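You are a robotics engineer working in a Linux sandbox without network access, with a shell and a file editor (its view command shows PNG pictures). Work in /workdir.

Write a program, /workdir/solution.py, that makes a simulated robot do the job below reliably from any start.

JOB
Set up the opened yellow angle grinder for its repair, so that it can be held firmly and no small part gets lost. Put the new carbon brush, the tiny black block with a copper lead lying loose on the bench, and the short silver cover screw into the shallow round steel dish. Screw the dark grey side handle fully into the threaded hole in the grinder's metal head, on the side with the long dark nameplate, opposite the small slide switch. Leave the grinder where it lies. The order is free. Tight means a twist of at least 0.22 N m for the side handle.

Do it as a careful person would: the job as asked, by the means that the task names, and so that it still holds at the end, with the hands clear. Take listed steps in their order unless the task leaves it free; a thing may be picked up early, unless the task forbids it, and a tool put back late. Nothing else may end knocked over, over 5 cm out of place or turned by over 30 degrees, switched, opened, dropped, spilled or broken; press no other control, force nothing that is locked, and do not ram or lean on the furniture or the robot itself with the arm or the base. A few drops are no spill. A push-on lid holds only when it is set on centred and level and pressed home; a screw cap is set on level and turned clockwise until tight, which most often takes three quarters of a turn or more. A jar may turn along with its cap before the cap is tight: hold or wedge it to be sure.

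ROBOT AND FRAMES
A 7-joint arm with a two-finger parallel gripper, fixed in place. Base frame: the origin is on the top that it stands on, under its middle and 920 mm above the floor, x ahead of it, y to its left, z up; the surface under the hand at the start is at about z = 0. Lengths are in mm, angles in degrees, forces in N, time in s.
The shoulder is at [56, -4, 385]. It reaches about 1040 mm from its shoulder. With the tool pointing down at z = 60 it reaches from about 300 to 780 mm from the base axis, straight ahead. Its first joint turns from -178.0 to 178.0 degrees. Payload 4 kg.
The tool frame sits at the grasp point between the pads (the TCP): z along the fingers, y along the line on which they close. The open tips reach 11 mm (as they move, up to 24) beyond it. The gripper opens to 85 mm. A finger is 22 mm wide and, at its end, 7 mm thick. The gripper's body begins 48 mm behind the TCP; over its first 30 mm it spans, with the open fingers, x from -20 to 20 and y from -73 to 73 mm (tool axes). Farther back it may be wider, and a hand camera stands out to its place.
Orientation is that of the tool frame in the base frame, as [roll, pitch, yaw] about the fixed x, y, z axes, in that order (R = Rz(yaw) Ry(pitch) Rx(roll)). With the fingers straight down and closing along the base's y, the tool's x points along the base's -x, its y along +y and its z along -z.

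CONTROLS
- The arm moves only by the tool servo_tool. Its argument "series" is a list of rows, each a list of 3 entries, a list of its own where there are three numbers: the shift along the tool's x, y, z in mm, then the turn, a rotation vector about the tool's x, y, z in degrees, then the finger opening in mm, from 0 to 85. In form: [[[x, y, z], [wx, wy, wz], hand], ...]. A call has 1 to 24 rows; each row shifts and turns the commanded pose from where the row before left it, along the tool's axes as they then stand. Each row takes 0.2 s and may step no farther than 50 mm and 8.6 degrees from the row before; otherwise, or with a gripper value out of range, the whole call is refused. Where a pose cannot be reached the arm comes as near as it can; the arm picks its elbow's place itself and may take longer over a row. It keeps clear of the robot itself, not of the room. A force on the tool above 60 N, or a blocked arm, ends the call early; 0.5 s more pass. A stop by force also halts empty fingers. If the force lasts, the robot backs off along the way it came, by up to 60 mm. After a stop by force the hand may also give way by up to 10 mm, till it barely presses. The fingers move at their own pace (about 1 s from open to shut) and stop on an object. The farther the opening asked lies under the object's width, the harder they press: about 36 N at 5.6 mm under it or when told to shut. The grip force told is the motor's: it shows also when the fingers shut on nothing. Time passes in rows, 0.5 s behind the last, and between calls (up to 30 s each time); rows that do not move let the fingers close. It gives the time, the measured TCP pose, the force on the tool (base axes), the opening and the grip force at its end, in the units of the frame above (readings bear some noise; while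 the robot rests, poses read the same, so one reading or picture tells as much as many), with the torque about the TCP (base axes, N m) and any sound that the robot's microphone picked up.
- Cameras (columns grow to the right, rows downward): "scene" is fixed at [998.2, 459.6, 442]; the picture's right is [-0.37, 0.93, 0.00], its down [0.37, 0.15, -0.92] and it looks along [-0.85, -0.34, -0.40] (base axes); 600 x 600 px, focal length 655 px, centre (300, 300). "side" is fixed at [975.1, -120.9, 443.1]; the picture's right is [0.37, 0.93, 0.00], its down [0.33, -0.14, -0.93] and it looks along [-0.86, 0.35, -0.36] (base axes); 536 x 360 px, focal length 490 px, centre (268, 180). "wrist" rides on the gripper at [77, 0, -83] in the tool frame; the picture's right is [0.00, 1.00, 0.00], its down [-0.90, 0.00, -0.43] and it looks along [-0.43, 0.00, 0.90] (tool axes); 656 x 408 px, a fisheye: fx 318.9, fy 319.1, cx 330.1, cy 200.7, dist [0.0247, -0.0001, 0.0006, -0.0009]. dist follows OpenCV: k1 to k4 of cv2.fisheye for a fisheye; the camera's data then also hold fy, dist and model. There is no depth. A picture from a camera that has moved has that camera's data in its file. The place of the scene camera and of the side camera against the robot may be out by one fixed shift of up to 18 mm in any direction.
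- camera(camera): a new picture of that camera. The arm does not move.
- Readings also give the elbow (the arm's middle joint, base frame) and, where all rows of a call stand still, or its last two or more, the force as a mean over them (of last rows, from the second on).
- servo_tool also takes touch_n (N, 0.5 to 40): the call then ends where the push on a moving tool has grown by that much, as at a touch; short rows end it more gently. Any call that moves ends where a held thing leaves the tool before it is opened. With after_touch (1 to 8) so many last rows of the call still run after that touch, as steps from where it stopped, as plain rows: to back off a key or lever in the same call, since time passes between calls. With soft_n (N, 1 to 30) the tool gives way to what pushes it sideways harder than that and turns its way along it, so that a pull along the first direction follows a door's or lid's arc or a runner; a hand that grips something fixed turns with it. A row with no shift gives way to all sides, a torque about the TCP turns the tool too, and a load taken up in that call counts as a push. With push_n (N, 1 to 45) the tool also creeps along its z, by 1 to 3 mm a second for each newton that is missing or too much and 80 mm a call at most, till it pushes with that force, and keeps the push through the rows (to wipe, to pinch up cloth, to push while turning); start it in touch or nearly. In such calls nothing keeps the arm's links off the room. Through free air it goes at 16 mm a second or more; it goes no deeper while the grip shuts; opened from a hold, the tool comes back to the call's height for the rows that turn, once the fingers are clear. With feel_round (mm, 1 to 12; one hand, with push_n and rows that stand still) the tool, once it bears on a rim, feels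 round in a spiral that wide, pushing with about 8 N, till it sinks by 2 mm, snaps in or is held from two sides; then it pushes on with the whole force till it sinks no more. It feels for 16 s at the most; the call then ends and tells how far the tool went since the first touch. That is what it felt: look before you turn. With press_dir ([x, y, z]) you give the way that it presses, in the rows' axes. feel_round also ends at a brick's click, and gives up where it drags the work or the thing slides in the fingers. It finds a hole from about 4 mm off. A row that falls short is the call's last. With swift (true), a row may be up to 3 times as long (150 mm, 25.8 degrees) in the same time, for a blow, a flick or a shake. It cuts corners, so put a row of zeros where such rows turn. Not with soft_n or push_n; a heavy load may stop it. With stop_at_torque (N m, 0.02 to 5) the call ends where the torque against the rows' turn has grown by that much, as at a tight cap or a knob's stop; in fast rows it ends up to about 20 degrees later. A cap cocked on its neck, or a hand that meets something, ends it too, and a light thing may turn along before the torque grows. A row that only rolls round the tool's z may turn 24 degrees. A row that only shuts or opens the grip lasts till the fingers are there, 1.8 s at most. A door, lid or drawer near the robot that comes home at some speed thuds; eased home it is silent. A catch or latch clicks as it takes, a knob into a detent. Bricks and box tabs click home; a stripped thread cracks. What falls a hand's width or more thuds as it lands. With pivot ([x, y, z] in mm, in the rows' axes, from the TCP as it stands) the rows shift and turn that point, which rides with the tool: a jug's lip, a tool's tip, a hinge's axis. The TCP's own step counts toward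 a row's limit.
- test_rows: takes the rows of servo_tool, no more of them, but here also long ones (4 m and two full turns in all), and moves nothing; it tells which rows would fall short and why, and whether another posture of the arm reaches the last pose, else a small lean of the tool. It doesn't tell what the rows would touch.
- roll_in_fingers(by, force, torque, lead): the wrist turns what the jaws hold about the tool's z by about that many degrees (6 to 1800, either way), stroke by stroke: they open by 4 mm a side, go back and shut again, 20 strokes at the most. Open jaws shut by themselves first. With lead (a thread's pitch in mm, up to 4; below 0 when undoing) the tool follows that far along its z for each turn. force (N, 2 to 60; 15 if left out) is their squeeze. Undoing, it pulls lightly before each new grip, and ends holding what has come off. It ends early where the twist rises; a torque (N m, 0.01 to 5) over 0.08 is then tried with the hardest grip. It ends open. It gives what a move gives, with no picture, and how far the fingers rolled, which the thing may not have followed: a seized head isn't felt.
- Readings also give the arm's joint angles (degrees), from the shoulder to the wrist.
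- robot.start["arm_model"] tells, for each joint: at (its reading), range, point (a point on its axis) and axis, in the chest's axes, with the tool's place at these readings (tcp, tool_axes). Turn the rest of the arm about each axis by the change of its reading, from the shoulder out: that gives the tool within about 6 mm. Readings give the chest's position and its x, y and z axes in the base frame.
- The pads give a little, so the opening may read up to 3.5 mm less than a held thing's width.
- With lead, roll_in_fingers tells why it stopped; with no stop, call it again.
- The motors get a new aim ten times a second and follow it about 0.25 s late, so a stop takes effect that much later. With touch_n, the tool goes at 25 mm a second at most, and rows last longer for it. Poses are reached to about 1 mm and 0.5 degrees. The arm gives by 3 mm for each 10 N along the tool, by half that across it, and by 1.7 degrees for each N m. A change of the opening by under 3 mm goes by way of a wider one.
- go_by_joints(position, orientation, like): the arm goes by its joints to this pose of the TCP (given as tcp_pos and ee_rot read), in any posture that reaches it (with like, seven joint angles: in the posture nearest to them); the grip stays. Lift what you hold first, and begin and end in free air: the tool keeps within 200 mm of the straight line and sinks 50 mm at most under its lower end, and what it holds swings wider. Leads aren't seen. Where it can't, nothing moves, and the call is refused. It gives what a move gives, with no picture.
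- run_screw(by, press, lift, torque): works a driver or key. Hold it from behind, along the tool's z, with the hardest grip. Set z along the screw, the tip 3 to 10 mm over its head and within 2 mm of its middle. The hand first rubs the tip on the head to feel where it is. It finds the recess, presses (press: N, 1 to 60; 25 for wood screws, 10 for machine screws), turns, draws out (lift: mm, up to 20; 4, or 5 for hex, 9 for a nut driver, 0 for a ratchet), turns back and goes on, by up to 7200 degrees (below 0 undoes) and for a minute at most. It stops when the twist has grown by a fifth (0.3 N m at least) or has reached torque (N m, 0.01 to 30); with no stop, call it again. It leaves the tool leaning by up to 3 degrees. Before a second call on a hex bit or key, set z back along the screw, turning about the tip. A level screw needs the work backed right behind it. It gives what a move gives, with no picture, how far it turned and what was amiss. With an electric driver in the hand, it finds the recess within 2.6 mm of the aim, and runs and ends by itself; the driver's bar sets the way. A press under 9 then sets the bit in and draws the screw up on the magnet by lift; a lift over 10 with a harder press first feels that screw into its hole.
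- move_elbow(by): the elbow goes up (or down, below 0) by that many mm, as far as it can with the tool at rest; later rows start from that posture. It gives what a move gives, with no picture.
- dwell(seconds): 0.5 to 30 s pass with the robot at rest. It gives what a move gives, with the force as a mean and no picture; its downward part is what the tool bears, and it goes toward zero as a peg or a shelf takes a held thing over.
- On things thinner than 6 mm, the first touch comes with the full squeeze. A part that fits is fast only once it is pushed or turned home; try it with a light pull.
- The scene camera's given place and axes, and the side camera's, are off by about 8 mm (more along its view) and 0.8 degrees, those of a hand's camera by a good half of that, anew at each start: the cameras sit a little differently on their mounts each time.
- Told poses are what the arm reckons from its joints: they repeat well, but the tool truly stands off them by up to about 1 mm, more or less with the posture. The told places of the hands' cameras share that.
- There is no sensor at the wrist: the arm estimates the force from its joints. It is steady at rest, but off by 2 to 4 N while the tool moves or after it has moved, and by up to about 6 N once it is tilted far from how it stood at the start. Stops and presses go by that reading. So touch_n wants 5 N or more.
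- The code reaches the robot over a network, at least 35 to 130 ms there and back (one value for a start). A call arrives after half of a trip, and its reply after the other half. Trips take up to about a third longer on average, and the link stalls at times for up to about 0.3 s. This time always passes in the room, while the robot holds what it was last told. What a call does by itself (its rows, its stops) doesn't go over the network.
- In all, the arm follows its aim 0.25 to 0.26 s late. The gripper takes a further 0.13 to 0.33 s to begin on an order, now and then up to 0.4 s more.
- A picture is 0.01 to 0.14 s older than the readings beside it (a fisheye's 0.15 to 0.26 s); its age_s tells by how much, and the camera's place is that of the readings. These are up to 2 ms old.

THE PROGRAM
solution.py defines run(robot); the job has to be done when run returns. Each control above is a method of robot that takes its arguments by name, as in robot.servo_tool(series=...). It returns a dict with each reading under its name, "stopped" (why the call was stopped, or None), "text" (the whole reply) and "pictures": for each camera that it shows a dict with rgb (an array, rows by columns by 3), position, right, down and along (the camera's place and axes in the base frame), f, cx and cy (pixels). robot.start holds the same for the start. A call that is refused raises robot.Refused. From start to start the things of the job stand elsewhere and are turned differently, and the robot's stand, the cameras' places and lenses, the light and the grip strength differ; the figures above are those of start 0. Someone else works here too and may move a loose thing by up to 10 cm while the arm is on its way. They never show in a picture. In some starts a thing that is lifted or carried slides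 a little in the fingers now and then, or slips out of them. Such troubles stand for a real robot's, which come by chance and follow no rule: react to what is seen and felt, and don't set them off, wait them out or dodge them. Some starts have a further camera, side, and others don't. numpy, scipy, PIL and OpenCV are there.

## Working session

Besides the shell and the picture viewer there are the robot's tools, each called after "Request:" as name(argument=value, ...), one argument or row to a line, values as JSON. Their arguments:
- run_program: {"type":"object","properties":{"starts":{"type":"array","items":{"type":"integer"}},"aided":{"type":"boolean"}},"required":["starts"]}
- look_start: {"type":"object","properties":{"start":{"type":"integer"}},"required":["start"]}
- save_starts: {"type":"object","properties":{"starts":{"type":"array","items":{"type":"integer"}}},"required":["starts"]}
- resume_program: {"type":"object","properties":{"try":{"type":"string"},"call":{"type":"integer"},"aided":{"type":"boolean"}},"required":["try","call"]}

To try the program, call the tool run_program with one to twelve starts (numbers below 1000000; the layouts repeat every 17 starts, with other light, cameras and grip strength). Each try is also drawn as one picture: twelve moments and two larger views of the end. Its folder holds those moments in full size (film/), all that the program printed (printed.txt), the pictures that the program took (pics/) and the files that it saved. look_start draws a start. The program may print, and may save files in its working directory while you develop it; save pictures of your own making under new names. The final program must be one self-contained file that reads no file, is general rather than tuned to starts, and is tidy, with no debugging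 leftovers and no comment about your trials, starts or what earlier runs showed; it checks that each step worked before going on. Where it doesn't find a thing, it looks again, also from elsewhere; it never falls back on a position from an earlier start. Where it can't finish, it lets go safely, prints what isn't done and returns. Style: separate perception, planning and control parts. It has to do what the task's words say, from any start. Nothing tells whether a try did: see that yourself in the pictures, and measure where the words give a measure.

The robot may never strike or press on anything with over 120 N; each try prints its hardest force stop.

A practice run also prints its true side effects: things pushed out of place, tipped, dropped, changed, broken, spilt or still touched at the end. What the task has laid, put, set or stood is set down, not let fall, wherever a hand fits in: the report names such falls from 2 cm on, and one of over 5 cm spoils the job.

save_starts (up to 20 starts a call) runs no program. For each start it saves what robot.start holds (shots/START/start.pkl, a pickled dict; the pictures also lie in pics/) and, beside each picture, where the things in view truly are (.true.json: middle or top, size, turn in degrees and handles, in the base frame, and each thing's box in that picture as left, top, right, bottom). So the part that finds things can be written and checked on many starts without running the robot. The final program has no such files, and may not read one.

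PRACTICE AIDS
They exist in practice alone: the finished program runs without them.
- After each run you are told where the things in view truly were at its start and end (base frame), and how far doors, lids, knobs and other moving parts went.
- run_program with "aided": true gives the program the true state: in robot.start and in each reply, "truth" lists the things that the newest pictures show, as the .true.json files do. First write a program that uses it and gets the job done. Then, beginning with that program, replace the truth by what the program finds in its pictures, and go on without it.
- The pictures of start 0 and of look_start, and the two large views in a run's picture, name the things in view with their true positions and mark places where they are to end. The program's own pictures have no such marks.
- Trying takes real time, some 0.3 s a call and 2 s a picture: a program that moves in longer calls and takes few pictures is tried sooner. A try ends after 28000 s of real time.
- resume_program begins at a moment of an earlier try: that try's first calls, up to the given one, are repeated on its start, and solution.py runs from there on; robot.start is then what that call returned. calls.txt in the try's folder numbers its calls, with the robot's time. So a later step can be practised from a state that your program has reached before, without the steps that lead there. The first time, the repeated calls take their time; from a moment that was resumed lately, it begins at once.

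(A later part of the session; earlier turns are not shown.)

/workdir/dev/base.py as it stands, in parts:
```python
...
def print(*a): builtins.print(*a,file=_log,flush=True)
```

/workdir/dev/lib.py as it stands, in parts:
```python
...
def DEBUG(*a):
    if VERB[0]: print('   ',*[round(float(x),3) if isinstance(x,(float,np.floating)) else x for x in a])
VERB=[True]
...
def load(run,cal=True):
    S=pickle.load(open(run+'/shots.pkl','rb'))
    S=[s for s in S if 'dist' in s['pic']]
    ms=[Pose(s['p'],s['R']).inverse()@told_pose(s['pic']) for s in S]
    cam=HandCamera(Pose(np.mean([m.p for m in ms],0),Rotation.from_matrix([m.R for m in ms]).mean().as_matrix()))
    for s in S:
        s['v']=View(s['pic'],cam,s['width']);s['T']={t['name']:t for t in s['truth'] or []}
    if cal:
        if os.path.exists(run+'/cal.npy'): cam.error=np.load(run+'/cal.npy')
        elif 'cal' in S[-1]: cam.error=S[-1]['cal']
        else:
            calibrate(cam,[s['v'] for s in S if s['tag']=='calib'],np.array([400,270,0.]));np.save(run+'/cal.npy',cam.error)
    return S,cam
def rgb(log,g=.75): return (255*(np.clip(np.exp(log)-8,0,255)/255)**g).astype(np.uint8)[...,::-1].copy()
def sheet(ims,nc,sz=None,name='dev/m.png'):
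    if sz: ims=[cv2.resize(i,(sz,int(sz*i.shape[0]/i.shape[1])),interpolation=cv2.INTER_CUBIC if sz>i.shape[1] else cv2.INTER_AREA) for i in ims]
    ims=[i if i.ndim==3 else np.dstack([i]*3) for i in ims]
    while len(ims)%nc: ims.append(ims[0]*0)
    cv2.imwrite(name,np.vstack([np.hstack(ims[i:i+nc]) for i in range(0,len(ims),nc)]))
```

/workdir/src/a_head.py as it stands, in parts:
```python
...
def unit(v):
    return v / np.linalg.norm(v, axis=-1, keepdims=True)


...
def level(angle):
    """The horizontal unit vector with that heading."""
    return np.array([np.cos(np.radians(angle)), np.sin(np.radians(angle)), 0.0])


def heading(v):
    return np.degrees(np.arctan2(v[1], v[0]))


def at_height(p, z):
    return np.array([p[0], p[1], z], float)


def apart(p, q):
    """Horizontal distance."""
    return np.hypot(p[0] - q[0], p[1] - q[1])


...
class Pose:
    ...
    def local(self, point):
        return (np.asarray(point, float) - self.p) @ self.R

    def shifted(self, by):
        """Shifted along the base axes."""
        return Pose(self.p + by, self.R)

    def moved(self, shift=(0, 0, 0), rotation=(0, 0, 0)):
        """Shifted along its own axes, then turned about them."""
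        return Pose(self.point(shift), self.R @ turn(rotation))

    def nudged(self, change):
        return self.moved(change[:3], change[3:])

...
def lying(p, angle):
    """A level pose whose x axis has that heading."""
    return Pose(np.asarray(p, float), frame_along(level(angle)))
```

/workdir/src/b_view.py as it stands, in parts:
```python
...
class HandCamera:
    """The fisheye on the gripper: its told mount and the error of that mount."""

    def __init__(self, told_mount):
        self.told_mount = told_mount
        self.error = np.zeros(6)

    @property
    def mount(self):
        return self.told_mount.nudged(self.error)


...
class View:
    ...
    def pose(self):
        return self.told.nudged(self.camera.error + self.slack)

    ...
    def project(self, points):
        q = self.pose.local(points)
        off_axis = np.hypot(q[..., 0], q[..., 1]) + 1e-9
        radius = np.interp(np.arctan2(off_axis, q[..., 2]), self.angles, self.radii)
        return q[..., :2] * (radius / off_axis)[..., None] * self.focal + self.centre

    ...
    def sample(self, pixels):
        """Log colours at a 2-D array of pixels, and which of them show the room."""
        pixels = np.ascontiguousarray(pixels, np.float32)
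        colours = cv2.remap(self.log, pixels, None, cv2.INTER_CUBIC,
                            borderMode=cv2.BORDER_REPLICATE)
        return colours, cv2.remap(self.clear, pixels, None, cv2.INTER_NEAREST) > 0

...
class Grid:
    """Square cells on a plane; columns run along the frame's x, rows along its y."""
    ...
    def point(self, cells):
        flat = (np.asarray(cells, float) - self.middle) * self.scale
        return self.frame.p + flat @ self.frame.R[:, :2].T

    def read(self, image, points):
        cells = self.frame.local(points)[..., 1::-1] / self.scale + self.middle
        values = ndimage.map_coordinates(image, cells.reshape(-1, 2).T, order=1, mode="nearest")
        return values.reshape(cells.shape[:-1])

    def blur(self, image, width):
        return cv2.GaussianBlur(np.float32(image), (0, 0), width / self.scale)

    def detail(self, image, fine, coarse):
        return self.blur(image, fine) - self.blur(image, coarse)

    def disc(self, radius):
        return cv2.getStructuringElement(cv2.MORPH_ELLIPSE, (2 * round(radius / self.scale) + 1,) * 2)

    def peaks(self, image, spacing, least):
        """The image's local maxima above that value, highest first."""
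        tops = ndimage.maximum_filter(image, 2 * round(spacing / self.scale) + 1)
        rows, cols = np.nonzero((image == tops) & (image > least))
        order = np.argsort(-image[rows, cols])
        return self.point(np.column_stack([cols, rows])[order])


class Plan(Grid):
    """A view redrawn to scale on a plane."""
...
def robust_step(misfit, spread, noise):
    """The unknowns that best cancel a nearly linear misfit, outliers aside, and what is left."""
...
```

View /workdir/dev/m.png

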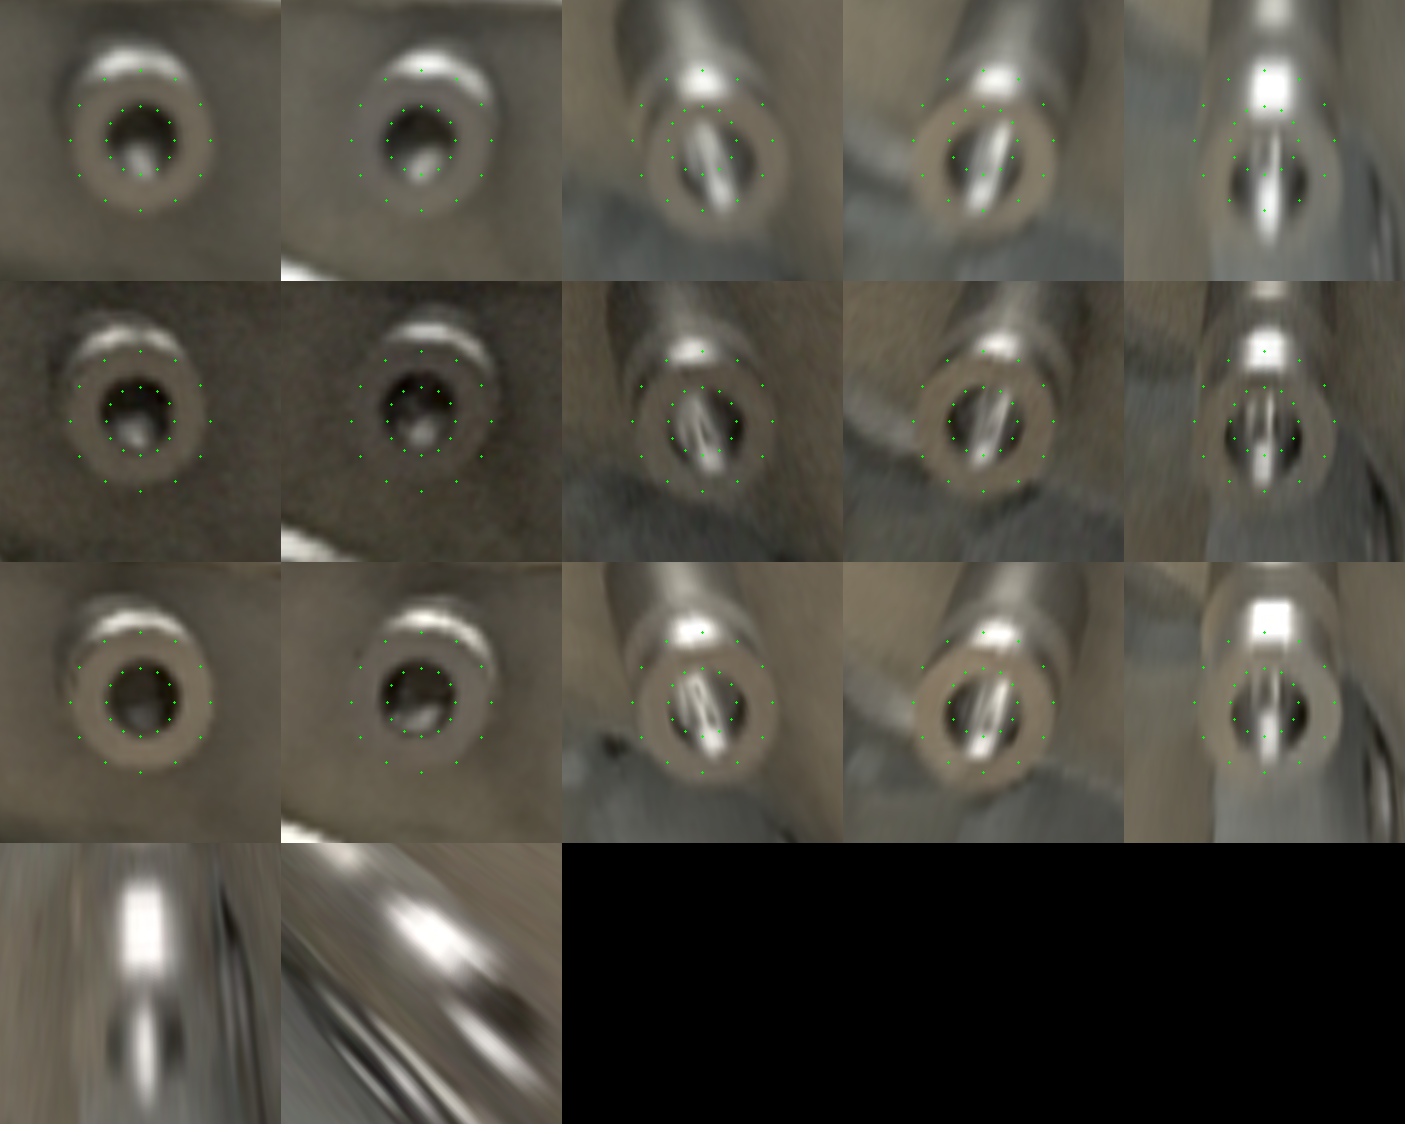

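```bash
cd /workdir && cat > dev/t.py <<'E'
exec(open('dev/lib.py').read())
ims=[];u=level(-45)
for r,idx in (('008_start0',[0]),('004_start0',[1]),('002_start0',[10,11])):
    S,cam=load('runs/'+r)
    for i in idx:
        s=S[i];t=s['T']['side handle'];print(t,s['v'].pose.p)
        F=lying(t['centre'],-45);c=F.local(s['v'].pose.p);print(c)
        ss,rr=np.meshgrid(np.arange(-65,65,.1),np.arange(-24,24,.1))
        rho=np.hypot(c[1],c[2]);ph=np.arctan2(c[2],c[1])-np.sign(rr)*np.arccos(abs(rr)/rho)
        pts=np.stack([ss,abs(rr)*np.cos(ph),abs(rr)*np.sin(ph)],-1)
        im=rgb(s['v'].sample(s['v'].project(F.point(pts)))[0],.6)
        for x in range(50,1300,50):
            for y in range(40,480,50): cv2.circle(im,(x,y),1,(0,255,0) if x!=650 and y!=240 else (0,0,255),-1)
        ims.append(im)
sheet(ims[:2]+ims[3:],1)
E
rm -f dev/m.png; python3 dev/t.py
```

```text
{'name': 'side handle', 'centre': [513.0, -60.0, 57.0], 'size': [42.0, 42.0, 118.0], 'yaw': 44.0, 'tilt': 91, 'foot_top_z': [27.0, 87.0]} [472.68 -23.01 162.6 ]
[-54.67  -2.36 105.6 ]
{'name': 'side handle', 'centre': [528.0, -73.0, 56.0], 'size': [42.0, 42.0, 118.0], 'yaw': -132.0, 'tilt': 90, 'foot_top_z': [33.0, 79.0]} [488.28 -37.72 160.71]
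[-53.03  -3.14 104.71]
{'name': 'side handle', 'centre': [340.0, 98.0, 21.0], 'size': [42.0, 42.0, 118.0], 'yaw': 45.0, 'tilt': 90, 'foot_top_z': [-2.0, 44.0]} [399.37  44.48 245.7 ]
[ 79.83   4.13 224.7 ]
{'name': 'side handle', 'centre': [340.0, 98.0, 21.0], 'size': [42.0, 42.0, 118.0], 'yaw': 45.0, 'tilt': 90, 'foot_top_z': [-2.0, 44.0]} [398.19  44.13 175.36]
[ 79.24   3.06 154.36]
```

View /workdir/dev/m.png

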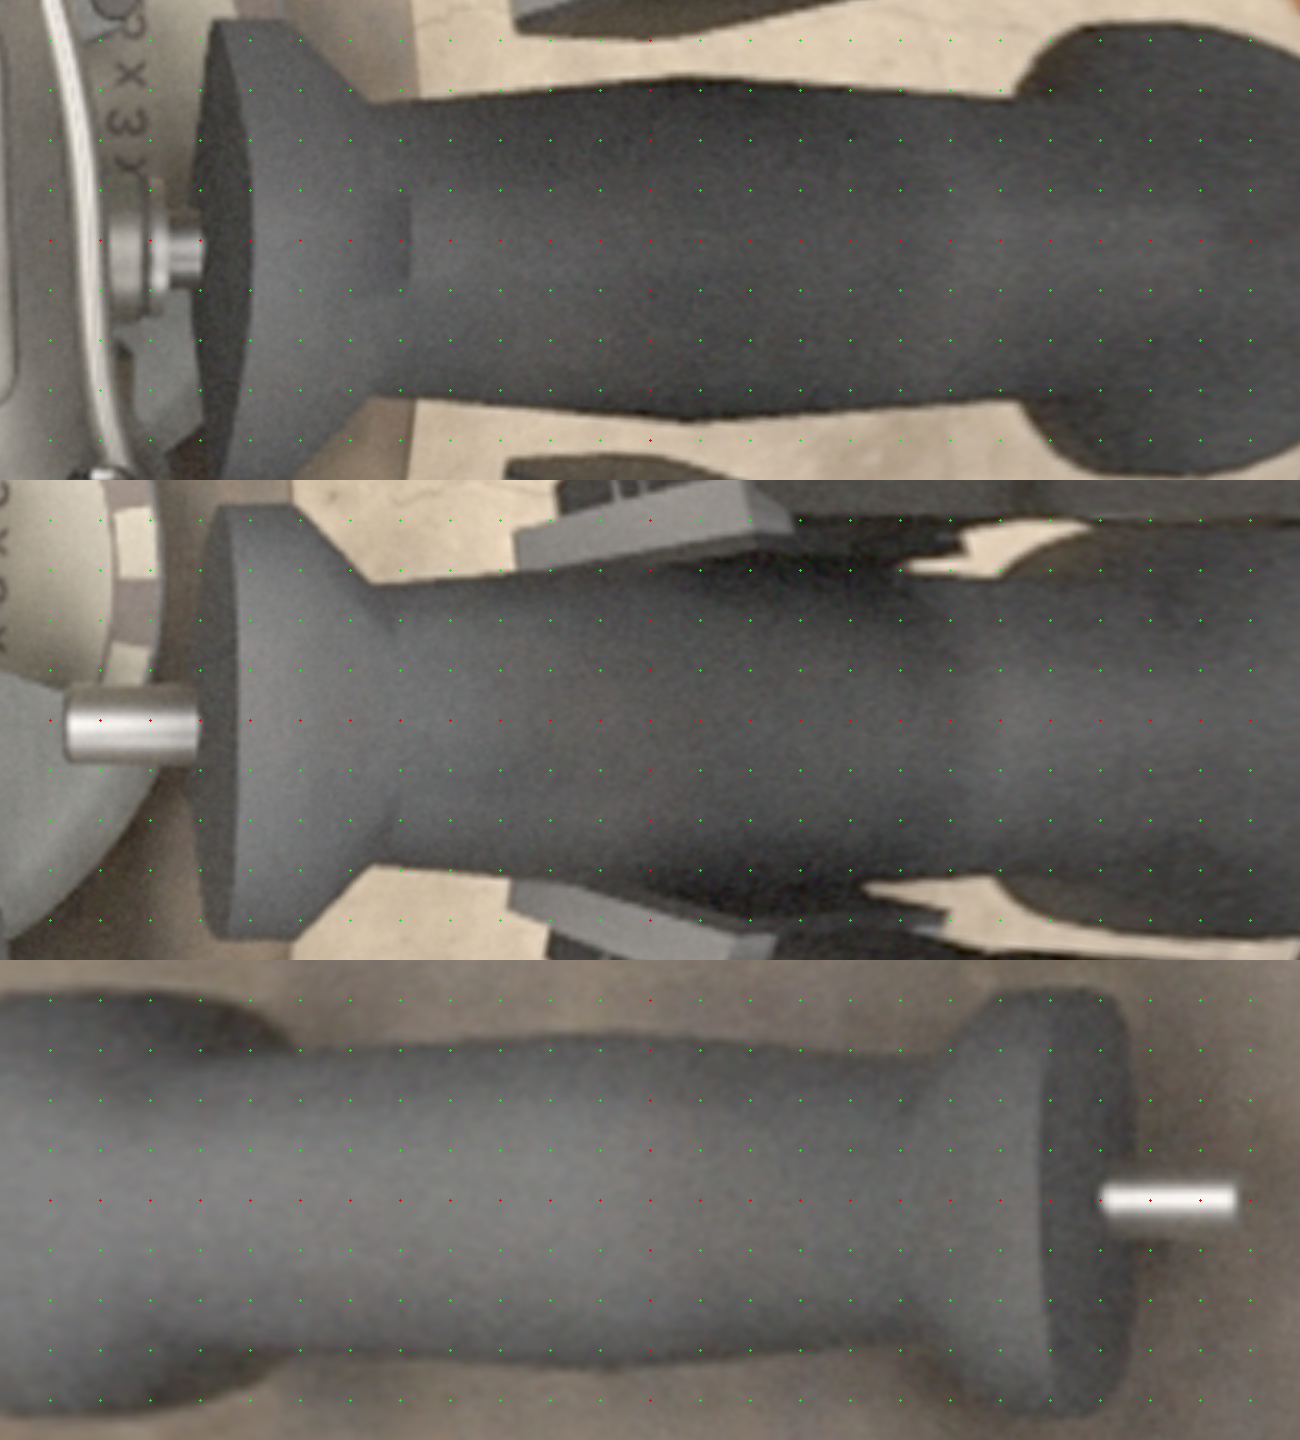

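```bash
cd /workdir && cat > src/c_parts.py <<'E'


# ------------------------------------------- perception: small parts and dish

COMPASS = np.arange(0, 360, 10.0)
AROUND = np.array([level(angle) for angle in COMPASS])
DISH_RIM_RADIUS, DISH_RIM_HEIGHT = 74.3, 42.0
DISH_FLOOR_RADIUS, DISH_FLOOR_HEIGHT = 63.0, 14.0


def warmth(log):
    """Low for grey things, middling for the wooden bench, high for yellow and brass."""
    return log[..., 0] - log[..., 2]


def ramp(value, bad, good):
    return np.clip((value - bad) / (good - bad), 0, 1)


def rings(centre, radii):
    """Points by radius and compass direction."""
    return centre + np.multiply.outer(radii, AROUND)


def strips(centre, radii, offsets):
    """Points by radius, sideways offset and compass direction."""
    return rings(centre, radii)[:, None] + np.multiply.outer(offsets, np.cross(UP, AROUND))


class BenchMap(Grid):
    """Several views merged. They agree on the flat bench; where they don't, something lies."""

    def __init__(self, views, centre, half):
        super().__init__(lying(at_height(centre, 0), 0), half, 0.7)
        weights, grains, warmths, glints = [], [], [], []
        for view in views:
            flat = Plan(view, self.frame, half, self.scale)
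            raised = Plan(view, self.frame.shifted(4 * UP), half, self.scale)
            sight = view.pose.p - self.points
            sharpness = sight[..., 2] / np.linalg.norm(sight, axis=-1) ** 3 * 250 ** 2
            seen = cv2.erode(np.uint8(flat.seen & raised.seen), self.disc(7))
            weights.append(np.float32(sharpness * seen + 1e-6))
            seamless = cv2.morphologyEx(self.blur(flat.grey, 0.6), cv2.MORPH_CLOSE, self.disc(3))
            grains.append(self.detail(seamless, 0.5, 4))
            warmths.append(self.blur(warmth(raised.log), 1) - view.camera.bench_warmth)
            glints.append(self.detail(raised.log[..., 2], 1, 4))

        def mean(layers):
            return np.average(layers, 0, weights)

        self.covered = np.sort(weights, 0)[-2] > 0.12
        self.relief = np.sqrt(self.blur(mean((grains - mean(grains)) ** 2), 2))
        self.warmth = mean(warmths)
        self.glint = mean(glints)

    def specks(self):
        """Small things with bench round them: place, how free they lie, the bench's warmth."""
        for spot in self.peaks(self.relief * self.covered, 8, 0.05):
            around = np.percentile(self.read(self.relief, rings(spot, [20, 24])), 75)
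            ground = np.median(self.read(self.warmth, rings(spot, [16, 20, 24])))
            free = ramp(self.read(self.relief, spot) / around, 2, 5) * ramp(abs(ground), 0.16, 0.1)
            if free:
                yield spot, free, ground

    def clutter(self, points):
        return ramp(self.read(self.relief, points), 0.03, 0.1).mean()


@dataclass
class Sighting:
    """A small part: its pose (x along its length) and its most striking spot."""
    pose: Pose
    mark: np.ndarray
    score: float


class Brush:
    """A grey block with a brass tab off one corner."""
    name = "carbon brush"
    widths = 3.5, 22

    @staticmethod
    def match(bench, spot, ground):
        def coolness(radii):
            return ground - bench.read(bench.warmth, strips(spot, radii, [-2, 0, 2])).mean((0, 1))

        tab = bench.read(bench.warmth, rings(spot, [0, 1, 2, 3])).max() - ground
        block, beyond = coolness([9, 11, 13, 15]), coolness([20, 22, 24, 26])
        way = block.argmax()
        middle = spot + 12 * AROUND[way]
        lengthwise = bench.read(bench.warmth, strips(middle, [-6, -4, 4, 6], [-2, 0, 2]))
        score = ramp(tab, 0.1, 0.22) * ramp(block[way], 0.02, 0.09) * ramp(beyond[way], 0.17, 0.09)
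        pose = lying(spot + 9 * AROUND[way], COMPASS[lengthwise.mean((0, 1)).argmin()])
        return Sighting(pose, spot, score)

    @staticmethod
    def marks(plan):
        return plan.peaks(plan.detail(warmth(plan.log), 1, 7) * plan.seen, 4, 0.12)


class Screw:
    """A glinting head with a short, thin, grey shank."""
    name = "cover screw"
    widths = 1.5, 19

    @staticmethod
    def match(bench, spot, ground):
        head = rings(spot, [0, 1, 2, 3])
        glint, tint = bench.read(bench.glint, head).max(), bench.read(bench.warmth, head).max()
        left, middle, right = bench.read(
            bench.warmth, strips(spot, np.arange(3, 12), [-4.5, 0, 4.5])).mean(0)
        shank = np.minimum(left, right) - middle
        long = bench.read(bench.warmth, strips(spot, np.arange(5, 26, 2), [-2, 0, 2])).mean((0, 1))
        score = (ramp(glint, 0.1, 0.3) * ramp(tint - ground, 0.2, 0.1)
                 * ramp(shank.max(), 0, 0.05) * ramp(ground - long.min(), 0.14, 0.07))
        way = shank.argmax()
        return Sighting(lying(spot + 3 * AROUND[way], COMPASS[way]), spot, score)

    @staticmethod
    def marks(plan):
        return plan.peaks(plan.detail(plan.log[..., 2], 1.2, 5) * plan.seen, 2, 0.2)


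def find_part(kind, bench, ruled_out):
    """The likeliest sighting of a part of that kind, or None."""
    best, best_score = None, 0.25
    for spot, free, ground in bench.specks():
        sighting = kind.match(bench, spot, ground)
        DEBUG(*[kind.name, spot, free, sighting.score] * int(sighting.score * free > 0.03))
        if sighting.score * free > best_score and not ruled_out(spot):
            best, best_score = sighting, sighting.score * free
    return best


def still_lies(kind, sighting, view):
    return len(kind.marks(Plan(view, lying(at_height(sighting.mark, 4), 0), 7, 0.3))) > 0


def find_dish(view):
    """How well the view shows the dish's two circles (0 to 1), and their centre."""
    floor, rim = (Plan(view, lying(at_height(view.pose.p, z), 0), 1.6 * view.pose.p[2], 1.25)
                  for z in (DISH_FLOOR_HEIGHT, DISH_RIM_HEIGHT))
    offsets = Grid(lying(0 * UP, 0), DISH_RIM_RADIUS + 4, rim.scale).points + 1e-6

    def round_circle(image, radius, factor=1):
        ring = np.exp(-((np.linalg.norm(offsets, axis=-1) - radius) / 1.5) ** 2)
        return cv2.filter2D(np.float32(image), -1, ring * factor / ring.sum(),
                            borderType=cv2.BORDER_CONSTANT)

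    slopes = np.gradient(floor.blur(floor.grey, 1.25))[::-1]
    steepness = np.hypot(*slopes) + 0.03
    edge = sum(round_circle(-slopes[k] / steepness * floor.seen, DISH_FLOOR_RADIUS,
                            unit(offsets)[..., k]) for k in (0, 1))
    edge /= np.maximum(round_circle(floor.seen, DISH_FLOOR_RADIUS), 0.55)
    line = round_circle(np.clip(rim.detail(rim.grey, 0.6, 2.5) / 0.08, -1, 1) * rim.seen,
                        DISH_RIM_RADIUS)
    line /= np.maximum(round_circle(rim.seen, DISH_RIM_RADIUS), 0.55)
    _, best, _, cell = cv2.minMaxLoc((edge + line) / 2)
    return best, at_height(rim.point(cell), 0)


def things_in_dish(view, dish):
    """Where parts lie in the dish: they are sharp, while what its floor mirrors is blurred."""
    plan = Plan(view, lying(at_height(dish, DISH_FLOOR_HEIGHT + 3), 0), DISH_FLOOR_RADIUS, 0.4)
    inside = np.linalg.norm(plan.points - plan.frame.p, axis=-1) < DISH_FLOOR_RADIUS - 6
    sharp = np.sqrt(plan.blur(plan.detail(plan.grey, 0.5, 1.1) ** 2 * (plan.seen & inside), 3))
    DEBUG("sharp", [(p[:2] - dish[:2], plan.read(sharp, p) * 100) for p in plan.peaks(sharp, 14, 0)[:4]])
    return plan.peaks(sharp, 14, 0.018)
E
cat > src/d_tool.py <<'E'


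# --------------------------------------------- perception: grinder and handle

GRINDER_AXIS_HEIGHT = 50.0
HOLE_FROM_COLLAR = np.array([31.0, 36.0, 8.0])
BORE_RADIUS = 3.7
HANDLE_PROFILE = np.array([(-59, 17), (-56, 21), (-50, 21), (-42, 14.3), (-4, 16.8),
                           (28, 14), (37, 21), (44, 21)])
HANDLE_RADIUS = 21.0
STUD_TIP, STUD_LENGTH = 59.0, 13.0


def yellowness(plan, camera):
    not_red = ramp(plan.log[..., 0] - plan.log[..., 1], 0.85, 0.7)
    return ramp(warmth(plan.log) - camera.bench_warmth, 0.25, 0.65) * not_red * plan.seen


def find_grinder(view):
    """The yellow housing's area, and the pose of its collar with x toward the metal head."""
    plan = Plan(view, lying(at_height(view.pose.p, GRINDER_AXIS_HEIGHT), 0), 450, 1.5)
    yellow = cv2.morphologyEx(np.uint8(yellowness(plan, view.camera) > 0.7),
                              cv2.MORPH_CLOSE, plan.disc(7))
    labels, count = ndimage.label(cv2.morphologyEx(yellow, cv2.MORPH_OPEN, plan.disc(7)))
    best = 0, None
    for label in range(1, count + 1):
        points = plan.point(np.argwhere(labels == label)[:, ::-1])
        middle, area = points.mean(0), len(points) * plan.scale ** 2
        axis = np.linalg.eigh(np.cov(points.T))[1][:, -1]
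        along = (points - middle) @ axis
        if 140 < np.ptp(along) < 270 and 40 < area / np.ptp(along) < 100 and area > best[0]:
            if (along < along.min() + 35).sum() > (along > along.max() - 35).sum():
                axis, along = -axis, -along
            best = area, lying(middle + axis * along.max(), heading(axis))
    return best


def refine_grinder(view, collar):
    """Centre the pose between the housing's two edges in a view from straight above."""
    plan = Plan(view, collar, 125, 0.5)
    yellow = yellowness(plan, view.camera)
    along, across = np.arange(-115, -6.0), np.arange(18, 48, 0.25)
    left, right = (plan.read(yellow, collar.point(
        np.stack(np.broadcast_arrays(along[:, None], side * across, 0), -1))).sum(1) * 0.25
        for side in (1, -1))
    whole = (left > 6) & (right > 6)
    if whole.sum() < 50:
        return None
    middles = ((left - right) / 2)[whole]
    (slope, offset), _ = robust_step(lambda line: np.polyval(line, along[whole]) - middles,
                                     np.array([0.1, 10]), 0.3)
    spine = collar.point(np.outer(np.arange(-15, 15, 0.25), [1, 0, 0]) + [0, offset, 0])
    front = plan.read(yellow, spine).sum() * 0.25 - 15
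    return collar.moved([front, offset, 0], [0, 0, np.degrees(slope)])


def nameplate_length(view, collar, side):
    """The length of the dark patch on that flank of the housing."""
    flank = collar.moved([-75, 28 * side, -10], [0, -9, 0]).moved(rotation=[90, 0, 0])
    plan = Plan(view, flank, 45, 1)
    dark = np.uint8((yellowness(plan, view.camera) < 0.5) & plan.seen)
    return (dark[plan.middle - 12:plan.middle + 13].sum(0) > 8).sum() * plan.scale


def bore_contrast(view, centres, outward):
    """How much darker than its ring a bore at each of these places is, left and right."""
    sideways = unit(np.cross(outward, view.pose.p - centres.mean(0)))
    upward = np.cross(outward, sideways)
    contrasts = []
    for side in (-1, 1):
        angles = np.radians(np.linspace(-45, 45, 9))[:, None]
        spokes = side * np.cos(angles) * sideways + np.sin(angles) * upward
        (inner, _), (outer, seen) = (
            view.sample(view.project(centres[:, None] + spokes * (BORE_RADIUS + step)))
            for step in (-0.55, 0.55))
        contrasts.append((np.tanh((outer - inner).mean(-1) / 0.6) * seen).mean(1))
    return np.sqrt(np.prod(np.maximum(contrasts, 1e-4), 0))


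def find_hole(views, guess, reach):
    """The hole's mouth (x pointing in) within that reach of the guess, and its contrast."""
    hole = guess
    for span, step in (np.array(reach, float), 0.5), (np.minimum(reach, 0.8), 0.1):
        centres = hole.point(list(product(*(np.arange(-s, s + 0.01, step) for s in span))))
        scores = np.prod([bore_contrast(view, centres, -hole.axis) for view in views], 0)
        hole = Pose(centres[scores.argmax()], hole.R)
    return hole, scores.max() ** (1 / len(views))


def find_handle(view, near=None):
    """How well the view shows the handle on the bench, and its pose with x toward the stud."""
    if near is None:
        frame = lying(at_height(view.pose.p, HANDLE_RADIUS), 0)
        plan, angles = Plan(view, frame, 1.2 * view.pose.p[2], 2), COMPASS
    else:
        plan, angles = Plan(view, near, 90, 0.75), np.arange(-12, 12.1, 1.5)
    tint = plan.blur(warmth(plan.log), 1) - view.camera.bench_warmth
    shade = plan.grey - np.median(plan.grey)
    grey = ramp(tint, -0.06, -0.17) * ramp(tint, -0.5, -0.38) * ramp(shade, 0.75, 0.5)
    grey = np.float32(np.where(plan.seen, grey, 0.4))
    glint = np.float32(ramp(plan.detail(plan.log[..., 2], 1, 7), 0.1, 0.5) * plan.seen)
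    cells = Grid(lying(0 * UP, 0), 78, plan.scale).points
    best = -1, None
    for angle in angles:
        x, y, _ = np.moveaxis(lying(0 * UP, angle).local(cells), -1, 0)
        body = np.uint8(np.abs(y) < np.interp(x, *HANDLE_PROFILE.T, left=0, right=0))
        border = cv2.dilate(body, plan.disc(12)) - body
        stud = (np.abs(y) < 2.5) & (x > STUD_TIP - STUD_LENGTH) & (x < STUD_TIP)
        shape = cv2.filter2D(grey, -1, body / body.sum() - border / border.sum())
        score = shape * (0.7 + 0.3 * cv2.filter2D(glint, -1, stud / stud.sum()))
        _, top, _, cell = cv2.minMaxLoc(score)
        if top > best[0]:
            best = top, lying(plan.point(cell), heading(plan.frame.axis) + angle)
    return best


def outline(profile, eye):
    """Points on the outline of a turned body as seen from the eye, and their outward normals."""
    bearing, distance = np.arctan2(eye[2], eye[1]), np.hypot(eye[1], eye[2])
    curves = [(x, radius, np.radians(np.arange(0, 360, 4))) for x, radius in profile]
    for (x0, r0), (x1, r1) in zip(profile, profile[1:]):
        cosine = (r0 + (r1 - r0) / (x1 - x0) * (eye[0] - x0)) / distance
        xs = np.arange(x0 + 0.5, x1, 1.0)
        curves += [(xs, np.interp(xs, *profile.T), bearing + side * np.arccos(cosine))
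                   for side in (-1, 1) if abs(cosine) < 1]
    lines = [np.column_stack(np.broadcast_arrays(x, radius * np.cos(a), radius * np.sin(a)))
             for x, radius, a in curves]
    points = np.concatenate(lines * 2)
    normals = np.concatenate([unit(np.cross(np.gradient(line, axis=0), line - eye)) * side
                              for side in (-1, 1) for line in lines])
    rays = points + 0.1 * normals + np.multiply.outer(np.arange(-60, 60), unit(points - eye))
    free = np.hypot(rays[..., 1], rays[..., 2]) > np.interp(rays[..., 0], *profile.T, 0, 0)
    return points[free.all(0)], normals[free.all(0)]


def fit_handle(view, guess):
    """Fit the held handle's dark outline: its pose, and the share of the outline that fits."""
    spread, change = np.array([5, 1.5, 5, 0.01, 5, 1.5]), np.zeros(6)
    for reach in (24, 16, 8, 4, 3):
        pose = guess.nudged(change)
        points, normals = outline(HANDLE_PROFILE, pose.local(view.pose.p))
        pixels = view.project(pose.point(points))
        outward = unit(view.project(pose.point(points + 0.1 * normals)) - pixels)
        steps = np.arange(-reach - 2, reach + 2.01, 0.1)
        log, seen = view.sample(pixels[:, None] + steps[:, None] * outward[:, None])
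        red = np.exp(log[..., 0])
        rise = ndimage.gaussian_filter1d(red, 8, order=1)[:, 20:-20] * 10
        strength = rise / np.maximum.accumulate(red, 1)[:, :-40]
        found = strength.argmax(1)
        found = np.where(np.abs(np.arange(rise.shape[1]) - found[:, None]) < 15, rise, 0).argmax(1)
        visible = seen[:, len(steps) // 2]
        use = visible & (strength.max(1) > 0.06)
        edges = pixels + steps[20 + found, None] * outward

        def misfit(trial):
            gaps = view.project(guess.nudged(trial).point(points[use])) - edges[use]
            return np.append((gaps * outward[use]).sum(1), 0.5 * trial / spread)

        fit = least_squares(misfit, change, loss="cauchy", f_scale=reach / 6, x_scale=spread)
        change = fit.x
    DEBUG.edges = edges[use], view.project(guess.nudged(change).point(points)), points[use], fit.fun[:-6]
    return guess.nudged(change), (np.abs(fit.fun[:-6]) < 1).sum() / max(visible.sum(), 1)
E
python3 - <<'E'
s=open('src/b_view.py').read()
s=s.replace('''        self.error = np.zeros(6)

''','''        self.error = np.zeros(6)
        self.bench_warmth = None

''',1).replace("its told mount and the error of that mount.","its told mount, the error of that, and its colour cast.")
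open('src/b_view.py','w').write(s)
s=open('dev/lib.py').read()
s=s.replace("    if VERB[0]:","    if VERB[0] and a:").replace("    return S,cam","    cam.bench_warmth=np.median(np.concatenate([warmth(s['v'].log)[s['v'].clear>0][::7] for s in S[:4]]))\n    return S,cam")
open('dev/lib.py','w').write(s)
E
cat > dev/t.py <<'E'
exec(open('dev/lib.py').read())
for r in ('010_start4','010_start8','010_start12','010_start14'):
    S,cam=load('runs/'+r);print(r,cam.bench_warmth,np.array([np.median(warmth(s['v'].log)[s['v'].clear>0]) for s in S[:12]]))
    M=BenchMap([s['v'] for s in S if s['tag'] in ('calib','survey')],[400,270],330)
    for k,i in ((Brush,10),(Screw,17)):
        f=find_part(k,M,lambda p:0);print(f.pose.p,heading(f.pose.axis),still_lies(k,f,S[i]['v']),still_lies(k,f,S[i+3]['v']))
    D=np.array(S[8]['T']['steel parts dish']['centre'])
    print('dish',[(i,round(a,2),round(float(apart(b,D)),1)) for i in (0,1,2,4,8,14,22,23) for a,b in [find_dish(S[i]['v'])]])
    things_in_dish(S[15]['v'],D);things_in_dish(S[22]['v'],D)
    print('grinder',[(i,a,b.p[:2].round(),round(heading(b.axis))) for i in (0,1,2,23) for a,b in [find_grinder(S[i]['v'])] if a])
    g=refine_grinder(S[23]['v'],find_grinder(S[23]['v'])[1]);print(g.p,heading(g.axis))
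    print('handle',[(i,round(a,2),b.p[:2].round(),round(heading(b.axis))) for i in (0,1,2,4,6) for a,b in [find_handle(S[i]['v'])]])
    if len(S)>30:
        print('plate',[nameplate_length(S[i]['v'],g,sd) for i,sd in ((27,1),(28,1),(16,-1),(1,-1))])
        H=lying(np.array([475.4,-21.3,58.3])+level(-45)*3.5,135);print(g.local(H.p))
        for idx in ((25,26),(27,28),(29,30),(29,30,31)):
            h,c=find_hole([S[i]['v'] for i in idx],H,[6,6,6]);print(idx,H.local(h.p),round(c,2))
E
python3 dev/t.py | sed 's/array//g'
```

```text
010_start4 0.26626778 [0.29 0.27 0.25 0.23 0.24 0.24 0.23 0.24 0.23 0.24 0.25 0.25]
    carbon brush [619.1 170.6   0. ] 0.101 0.393
    carbon brush [556.1 308.5   0. ] 1.0 1.0
    carbon brush [241.1   5.4   0. ] 0.339 0.887
    carbon brush [549.1 -59.7   0. ] 0.166 0.448
[547.1 308.5   0. ] 59.99999999999999 True False
    cover screw [262.1 218.9   0. ] 1.0 0.329
    cover screw [694.  199.3   0. ] 0.643 0.267
    cover screw [519.  232.9   0. ] 1.0 1.0
[516.4 234.4   0. ] 150.0 True False
dish [(0, 0.22, 1292.1), (1, 0.6, 0.2), (2, 0.8, 0.8), (4, 0.56, 0.5), (8, 0.72, 0.9), (14, 0.64, 1.2), (22, 0.64, 0.3), (23, 0.29, 485.2)]
    sharp [(([-7.2, 20.4]), np.float32(11.28906)), (([-2. , 53.2]), np.float32(3.072559)), (([ 45.2, -32. ]), np.float32(1.8909643)), (([ 54.4, -13.2]), np.float32(1.5788896))]
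    sharp [(([27.2,  7.6]), np.float32(11.304554)), (([-8. , 20.4]), np.float32(8.565589)), (([26.8, 39.2]), np.float32(4.299376)), (([ 6.8, 43.2]), np.float32(4.1623344))]
grinder [(0, 7427.25, ([499.,  46.]), -137), (1, 10248.75, ([474.,  27.]), -135), (23, 9877.5, ([479.,  26.]), -135)]
[479.53  25.82  50.  ] -134.03357190822535
handle [(0, 0.36, ([ 245., -203.]), -40), (1, 0.56, ([339.,  96.]), -40), (2, 0.34, ([325., 481.]), -50), (4, 0.29, ([229., 505.]), -160), (6, 0.45, ([341.,  92.]), -40)]
plate [np.int64(70), np.int64(69), np.int64(0), np.int64(0)]
[36.8  33.28  8.3 ]
(25, 26) [ 0.8  0.  -0.3] 0.54
(27, 28) [-0.5 -0.7 -1.1] 0.56
(29, 30) [-0.6 -0.6 -0.4] 0.55
(29, 30, 31) [-0.7 -0.6 -0.2] 0.59
010_start8 0.32158375 [0.37 0.33 0.3  0.27 0.29 0.29 0.28 0.28 0.27 0.3  0.31 0.31]
    carbon brush [554.7 308.5   0. ] 1.0 1.0
[545.7 308.5   0. ] 59.99999999999999 True False
    cover screw [261.4 220.3   0. ] 1.0 0.517
    cover screw [518.3 232.9   0. ] 1.0 1.0
    cover screw [ 84.3 450.6   0. ] 0.649 0.606
[515.7 234.4   0. ] 150.0 True False
dish [(0, 0.24, 490.4), (1, 0.27, 458.5), (2, 0.76, 0.5), (4, 0.47, 1.5), (8, 0.64, 1.2), (14, 0.59, 1.5), (22, 0.56, 1.6), (23, 0.26, 465.3)]
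    sharp [(([-10.8,  19.6]), np.float32(15.64126)), (([-18.,  52.]), np.float32(5.121743)), (([ 49.6, -25.6]), np.float32(2.7632601)), (([ 25.6, -45.6]), np.float32(2.461452))]
    sharp [(([24.8,  9.2]), np.float32(20.495281)), (([-10. ,  19.2]), np.float32(19.301165)), (([21.6, 38. ]), np.float32(3.6572702)), (([-27.6, -46.4]), np.float32(2.2369633))]
grinder [(0, 8336.25, ([492.,  41.]), -138), (1, 10273.5, ([472.,  26.]), -135), (23, 9920.25, ([478.,  26.]), -135)]
[477.55  25.3   50.  ] -133.92379266290123
handle [(0, 0.36, ([ 243., -200.]), -30), (1, 0.56, ([338.,  95.]), -40), (2, 0.29, ([399., 366.]), 60), (4, 0.36, ([169., 433.]), 170), (6, 0.46, ([340.,  91.]), -40)]
plate [np.int64(72), np.int64(70), np.int64(0), np.int64(0)]
[35.12 34.28  8.3 ]
(25, 26) [ 1.5  0.4 -0.1] 0.64
(27, 28) [ 0.6 -0.  -1.2] 0.68
(29, 30) [-0.5  0.1  0.3] 0.72
(29, 30, 31) [-0.4  0.1  0.2] 0.73
010_start12 0.31963396 [0.35 0.32 0.3  0.28 0.3  0.3  0.29 0.29 0.27 0.3  0.3  0.3 ]
    carbon brush [555.4 309.2   0. ] 1.0 1.0
    carbon brush [240.4   5.4   0. ] 0.482 0.918
[546.4 309.2   0. ] -120.00000000000001 True False
    cover screw [694.7 200.    0. ] 0.437 0.093
    cover screw [261.4 218.9   0. ] 1.0 0.532
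    cover screw [519.  232.9   0. ] 1.0 1.0
    cover screw [108.1 198.6   0. ] 0.289 0.283
[516.4 234.4   0. ] 150.0 True False
dish [(0, 0.22, 489.1), (1, 0.27, 424.0), (2, 0.68, 2.0), (4, 0.21, 521.8), (8, 0.56, 0.5), (14, 0.54, 0.4), (22, 0.54, 0.4), (23, 0.27, 421.1)]
    sharp [(([-13.2,  22. ]), np.float32(13.018944)), (([ -5.6, -56. ]), np.float32(3.5434165)), (([-12.8,  53.6]), np.float32(3.0460167)), (([ 25.6, -45.6]), np.float32(2.646505))]
    sharp [(([24.4, 14. ]), np.float32(17.842136)), (([-14.8,  24. ]), np.float32(13.8580885)), (([-10.8, -55.2]), np.float32(6.3940153)), (([ 0. , 50.8]), np.float32(4.067882))]
grinder [(0, 7951.5, ([497.,  46.]), -139), (1, 10075.5, ([471.,  28.]), -136), (23, 9904.5, ([478.,  26.]), -135)]
[478.43  25.57  50.  ] -134.00323034387293
handle [(0, 0.33, ([ 244., -202.]), -50), (1, 0.55, ([338.,  97.]), -40), (2, 0.34, ([652., 315.]), 20), (4, 0.27, ([398., 341.]), 60), (6, 0.46, ([339.,  94.]), -40)]
plate [np.int64(73), np.int64(70), np.int64(0), np.int64(0)]
[35.88 33.88  8.3 ]
(25, 26) [-0.6 -0.1  0.4] 0.86
(27, 28) [ 0.2 -0.3 -1.1] 0.65
(29, 30) [-0.3 -0.8  0. ] 0.71
(29, 30, 31) [-0.1 -0.6 -0.3] 0.7
010_start14 0.34104538 [0.37 0.34 0.33 0.31 0.32 0.32 0.31 0.31 0.3  0.32 0.33 0.33]
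    carbon brush [592.5 345.6   0. ] 1.0 1.0
    carbon brush [277.5  43.9   0. ] 0.12 1.0
    carbon brush [672.3 562.6   0. ] 0.05 1.0
[583.5 345.6   0. ] -130.0 True False
    cover screw [607.2 466.    0. ] 0.241 0.198
    cover screw [297.1 253.2   0. ] 1.0 0.154
    cover screw [554.7 270.    0. ] 1.0 1.0
    cover screw [424.5  14.5   0. ] 0.528 0.176
    cover screw [577.1 347.    0. ] 0.736 0.603
[551.88 271.03   0.  ] 160.0 True False
dish [(0, 0.23, 643.9), (1, 0.52, 2.1), (2, 0.77, 1.9), (4, 0.43, 0.3), (8, 0.7, 0.8), (14, 0.65, 0.2), (22, 0.61, 0.9), (23, 0.28, 500.3)]
    sharp [(([-6.4, 21.2]), np.float32(10.622067)), (([ 1.2, 55.6]), np.float32(3.764509)), (([ 48.4, -27.6]), np.float32(2.141456)), (([-24.8, -47.2]), np.float32(1.7392952))]
    sharp [(([24.8,  5.6]), np.float32(10.782886)), (([-6.8, 21.2]), np.float32(7.2093444)), (([27.2, 40.4]), np.float32(4.041545)), (([ 8.8, 44.4]), np.float32(3.8046663))]
grinder [(0, 8466.75, ([525.,  81.]), -141), (1, 10521.0, ([515.,  61.]), -132), (23, 9947.25, ([514.,  61.]), -135)]
[514.02  60.14  50.  ] -133.9028729284438
handle [(0, 0.32, ([510.,  95.]), -50), (1, 0.54, ([374., 132.]), -40), (2, 0.4, ([357., 566.]), -20), (4, 0.28, ([432., 374.]), 60), (6, 0.48, ([375., 132.]), -40)]
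```

```bash
cd /workdir && ls src && python3 - <<'E'
s=open('src/c_parts.py').read()
s=s.replace('''            around = np.percentile(self.read(self.relief, rings(spot, [20, 24])), 75)
            ground = np.median(self.read(self.warmth, rings(spot, [16, 20, 24])))
            free = ramp(self.read(self.relief, spot) / around, 2, 5) * ramp(abs(ground), 0.16, 0.1)
''','''            relief = self.read(self.relief, rings(spot, np.arange(0, 30, 2)))
            around, stalk = np.percentile(relief[10:13], 75), relief.min(0).max()
            ground = np.median(self.read(self.warmth, rings(spot, [16, 20, 24])))
            free = (ramp(around / relief[0, 0], 0.5, 0.2) * ramp(stalk / relief[0, 0], 0.6, 0.25)
                    * ramp(abs(ground), 0.16, 0.1))
''')
s=s.replace('''        middle = spot + 12 * AROUND[way]
        lengthwise = bench.read(bench.warmth, strips(middle, [-6, -4, 4, 6], [-2, 0, 2]))
        score = ramp(tab, 0.1, 0.22) * ramp(block[way], 0.02, 0.09) * ramp(beyond[way], 0.17, 0.09)
        pose = lying(spot + 9 * AROUND[way], COMPASS[lengthwise.mean((0, 1)).argmin()])
        return Sighting(pose, spot, score)
''','''        score = (ramp(tab, 0.1, 0.22) * ramp(block[way], 0.02, 0.09)
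                 * ramp(np.minimum(block, beyond).max(), 0.15, 0.07))
        return Sighting(lying(spot + 9 * AROUND[way], COMPASS[way]), spot, score)
''').replace("coolness([9, 11, 13, 15]), coolness([20, 22, 24, 26])","coolness([11, 13, 15]), coolness([22, 24, 26])")
s=s.replace('''        head = rings(spot, [0, 1, 2, 3])
        glint, tint = bench.read(bench.glint, head).max(), bench.read(bench.warmth, head).max()
''','''        glint = bench.read(bench.glint, rings(spot, [0, 1, 2, 3])).max()
        brass = bench.read(bench.warmth, rings(spot, np.arange(18))).max() - ground
''').replace("ramp(tint - ground, 0.2, 0.1)","ramp(brass, 0.26, 0.16)")
open('src/c_parts.py','w').write(s)
E
cat > dev/t.py <<'E'
exec(open('dev/lib.py').read())
ims=[];i2=[]
for r in ('010_start4','010_start8'):
    S,cam=load('runs/'+r)
    v=S[23]['v'];g=lying([479,26,50],225);print(g.local(v.pose.p))
    P=Plan(v,g.moved([-50,0,0]),110,.33);im=rgb(P.log)[180:-180];ims+=[im,np.dstack([(yellowness(P,cam)*255).astype(np.uint8)[180:-180]]*3)]
    Y=yellowness(P,cam);m=P.middle
    print(np.array([(Y[m+54:m+145,c].sum()-Y[m-144:m-53,c].sum())*.33/2 for c in range(m-200,m+140,15)]))
    M=BenchMap([s['v'] for s in S if s['tag'] in ('calib','survey')],[545,309],20)
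    i2+=[cv2.resize(rgb(Plan(S[10]['v'],lying([545,309,4],0),20,.1).log),(333,333)),cv2.resize(np.dstack([np.clip(128+M.warmth*400,0,255).astype(np.uint8)]*3),(333,333))]
sheet(ims,2);a=cv2.imread('dev/m.png');cv2.imwrite('dev/m.png',np.vstack([a[:,:1332],np.hstack(i2)]))
E
rm -f dev/m.png; python3 dev/t.py
```

```text
a_head.py
b_view.py
c_parts.py
d_tool.py
[-30.72  -1.73 241.56]
[ 0.03  0.84 -1.74 -1.56 -1.63 -0.78 -1.72 -1.64 -0.49 -1.16 -1.46 -1.75 -0.13 -0.07  0.01 -1.69 -1.19  0.1   0.11  0.19  0.17  0.07  0.22]
[-30.02  -5.26 234.44]
[-1.94 -1.6  -2.15 -2.12 -2.34 -1.99 -2.08 -2.43 -1.63 -1.6  -2.19 -2.23 -1.36 -1.31 -1.22 -1.34 -0.56  0.04 -1.13 -0.81 -0.7  -0.87 -0.77]
```

View /workdir/dev/m.png

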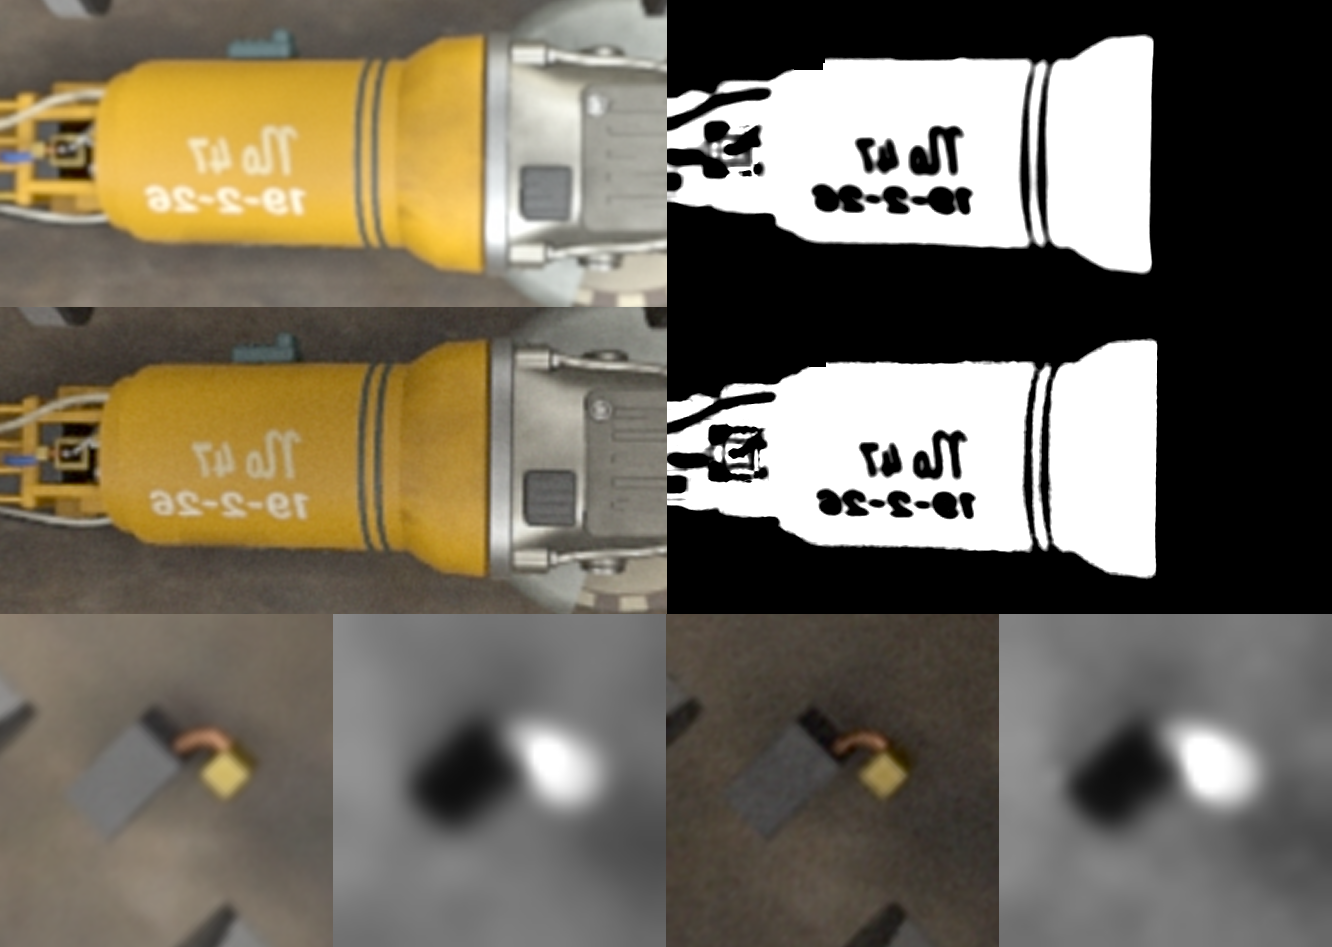

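```bash
cd /workdir && cat > dev/e7.py <<'E'
def run(robot):
    print(robot.start['arm_model']['range'],[k for k in robot.start])
    for rows in ([[[0,0,20],[0,0,0],85]],[[[0,0,20],[0,0,0],85],[[-600,0,0],[0,0,0],85],[[600,0,0],[0,0,0],85]],[[[0,0,0],[0,0,170],85],[[0,0,0],[0,0,-170],85],[[0,0,0],[0,0,-170],85]],[[[0,0,250],[0,0,0],85],[[250,0,0],[0,0,0],85]]):
        r=robot.test_rows(series=rows);print({k:v for k,v in r.items() if k!='truth'})
    r=robot.servo_tool(series=[[[0,0,5],[0,0,0],85]]);print(r)
    r=robot.move_elbow(by=100);print(r)
    r=robot.dwell(seconds=.5);print(r)
E
cat dev/base.py dev/e7.py > solution.py
```

```text
(no output)
```

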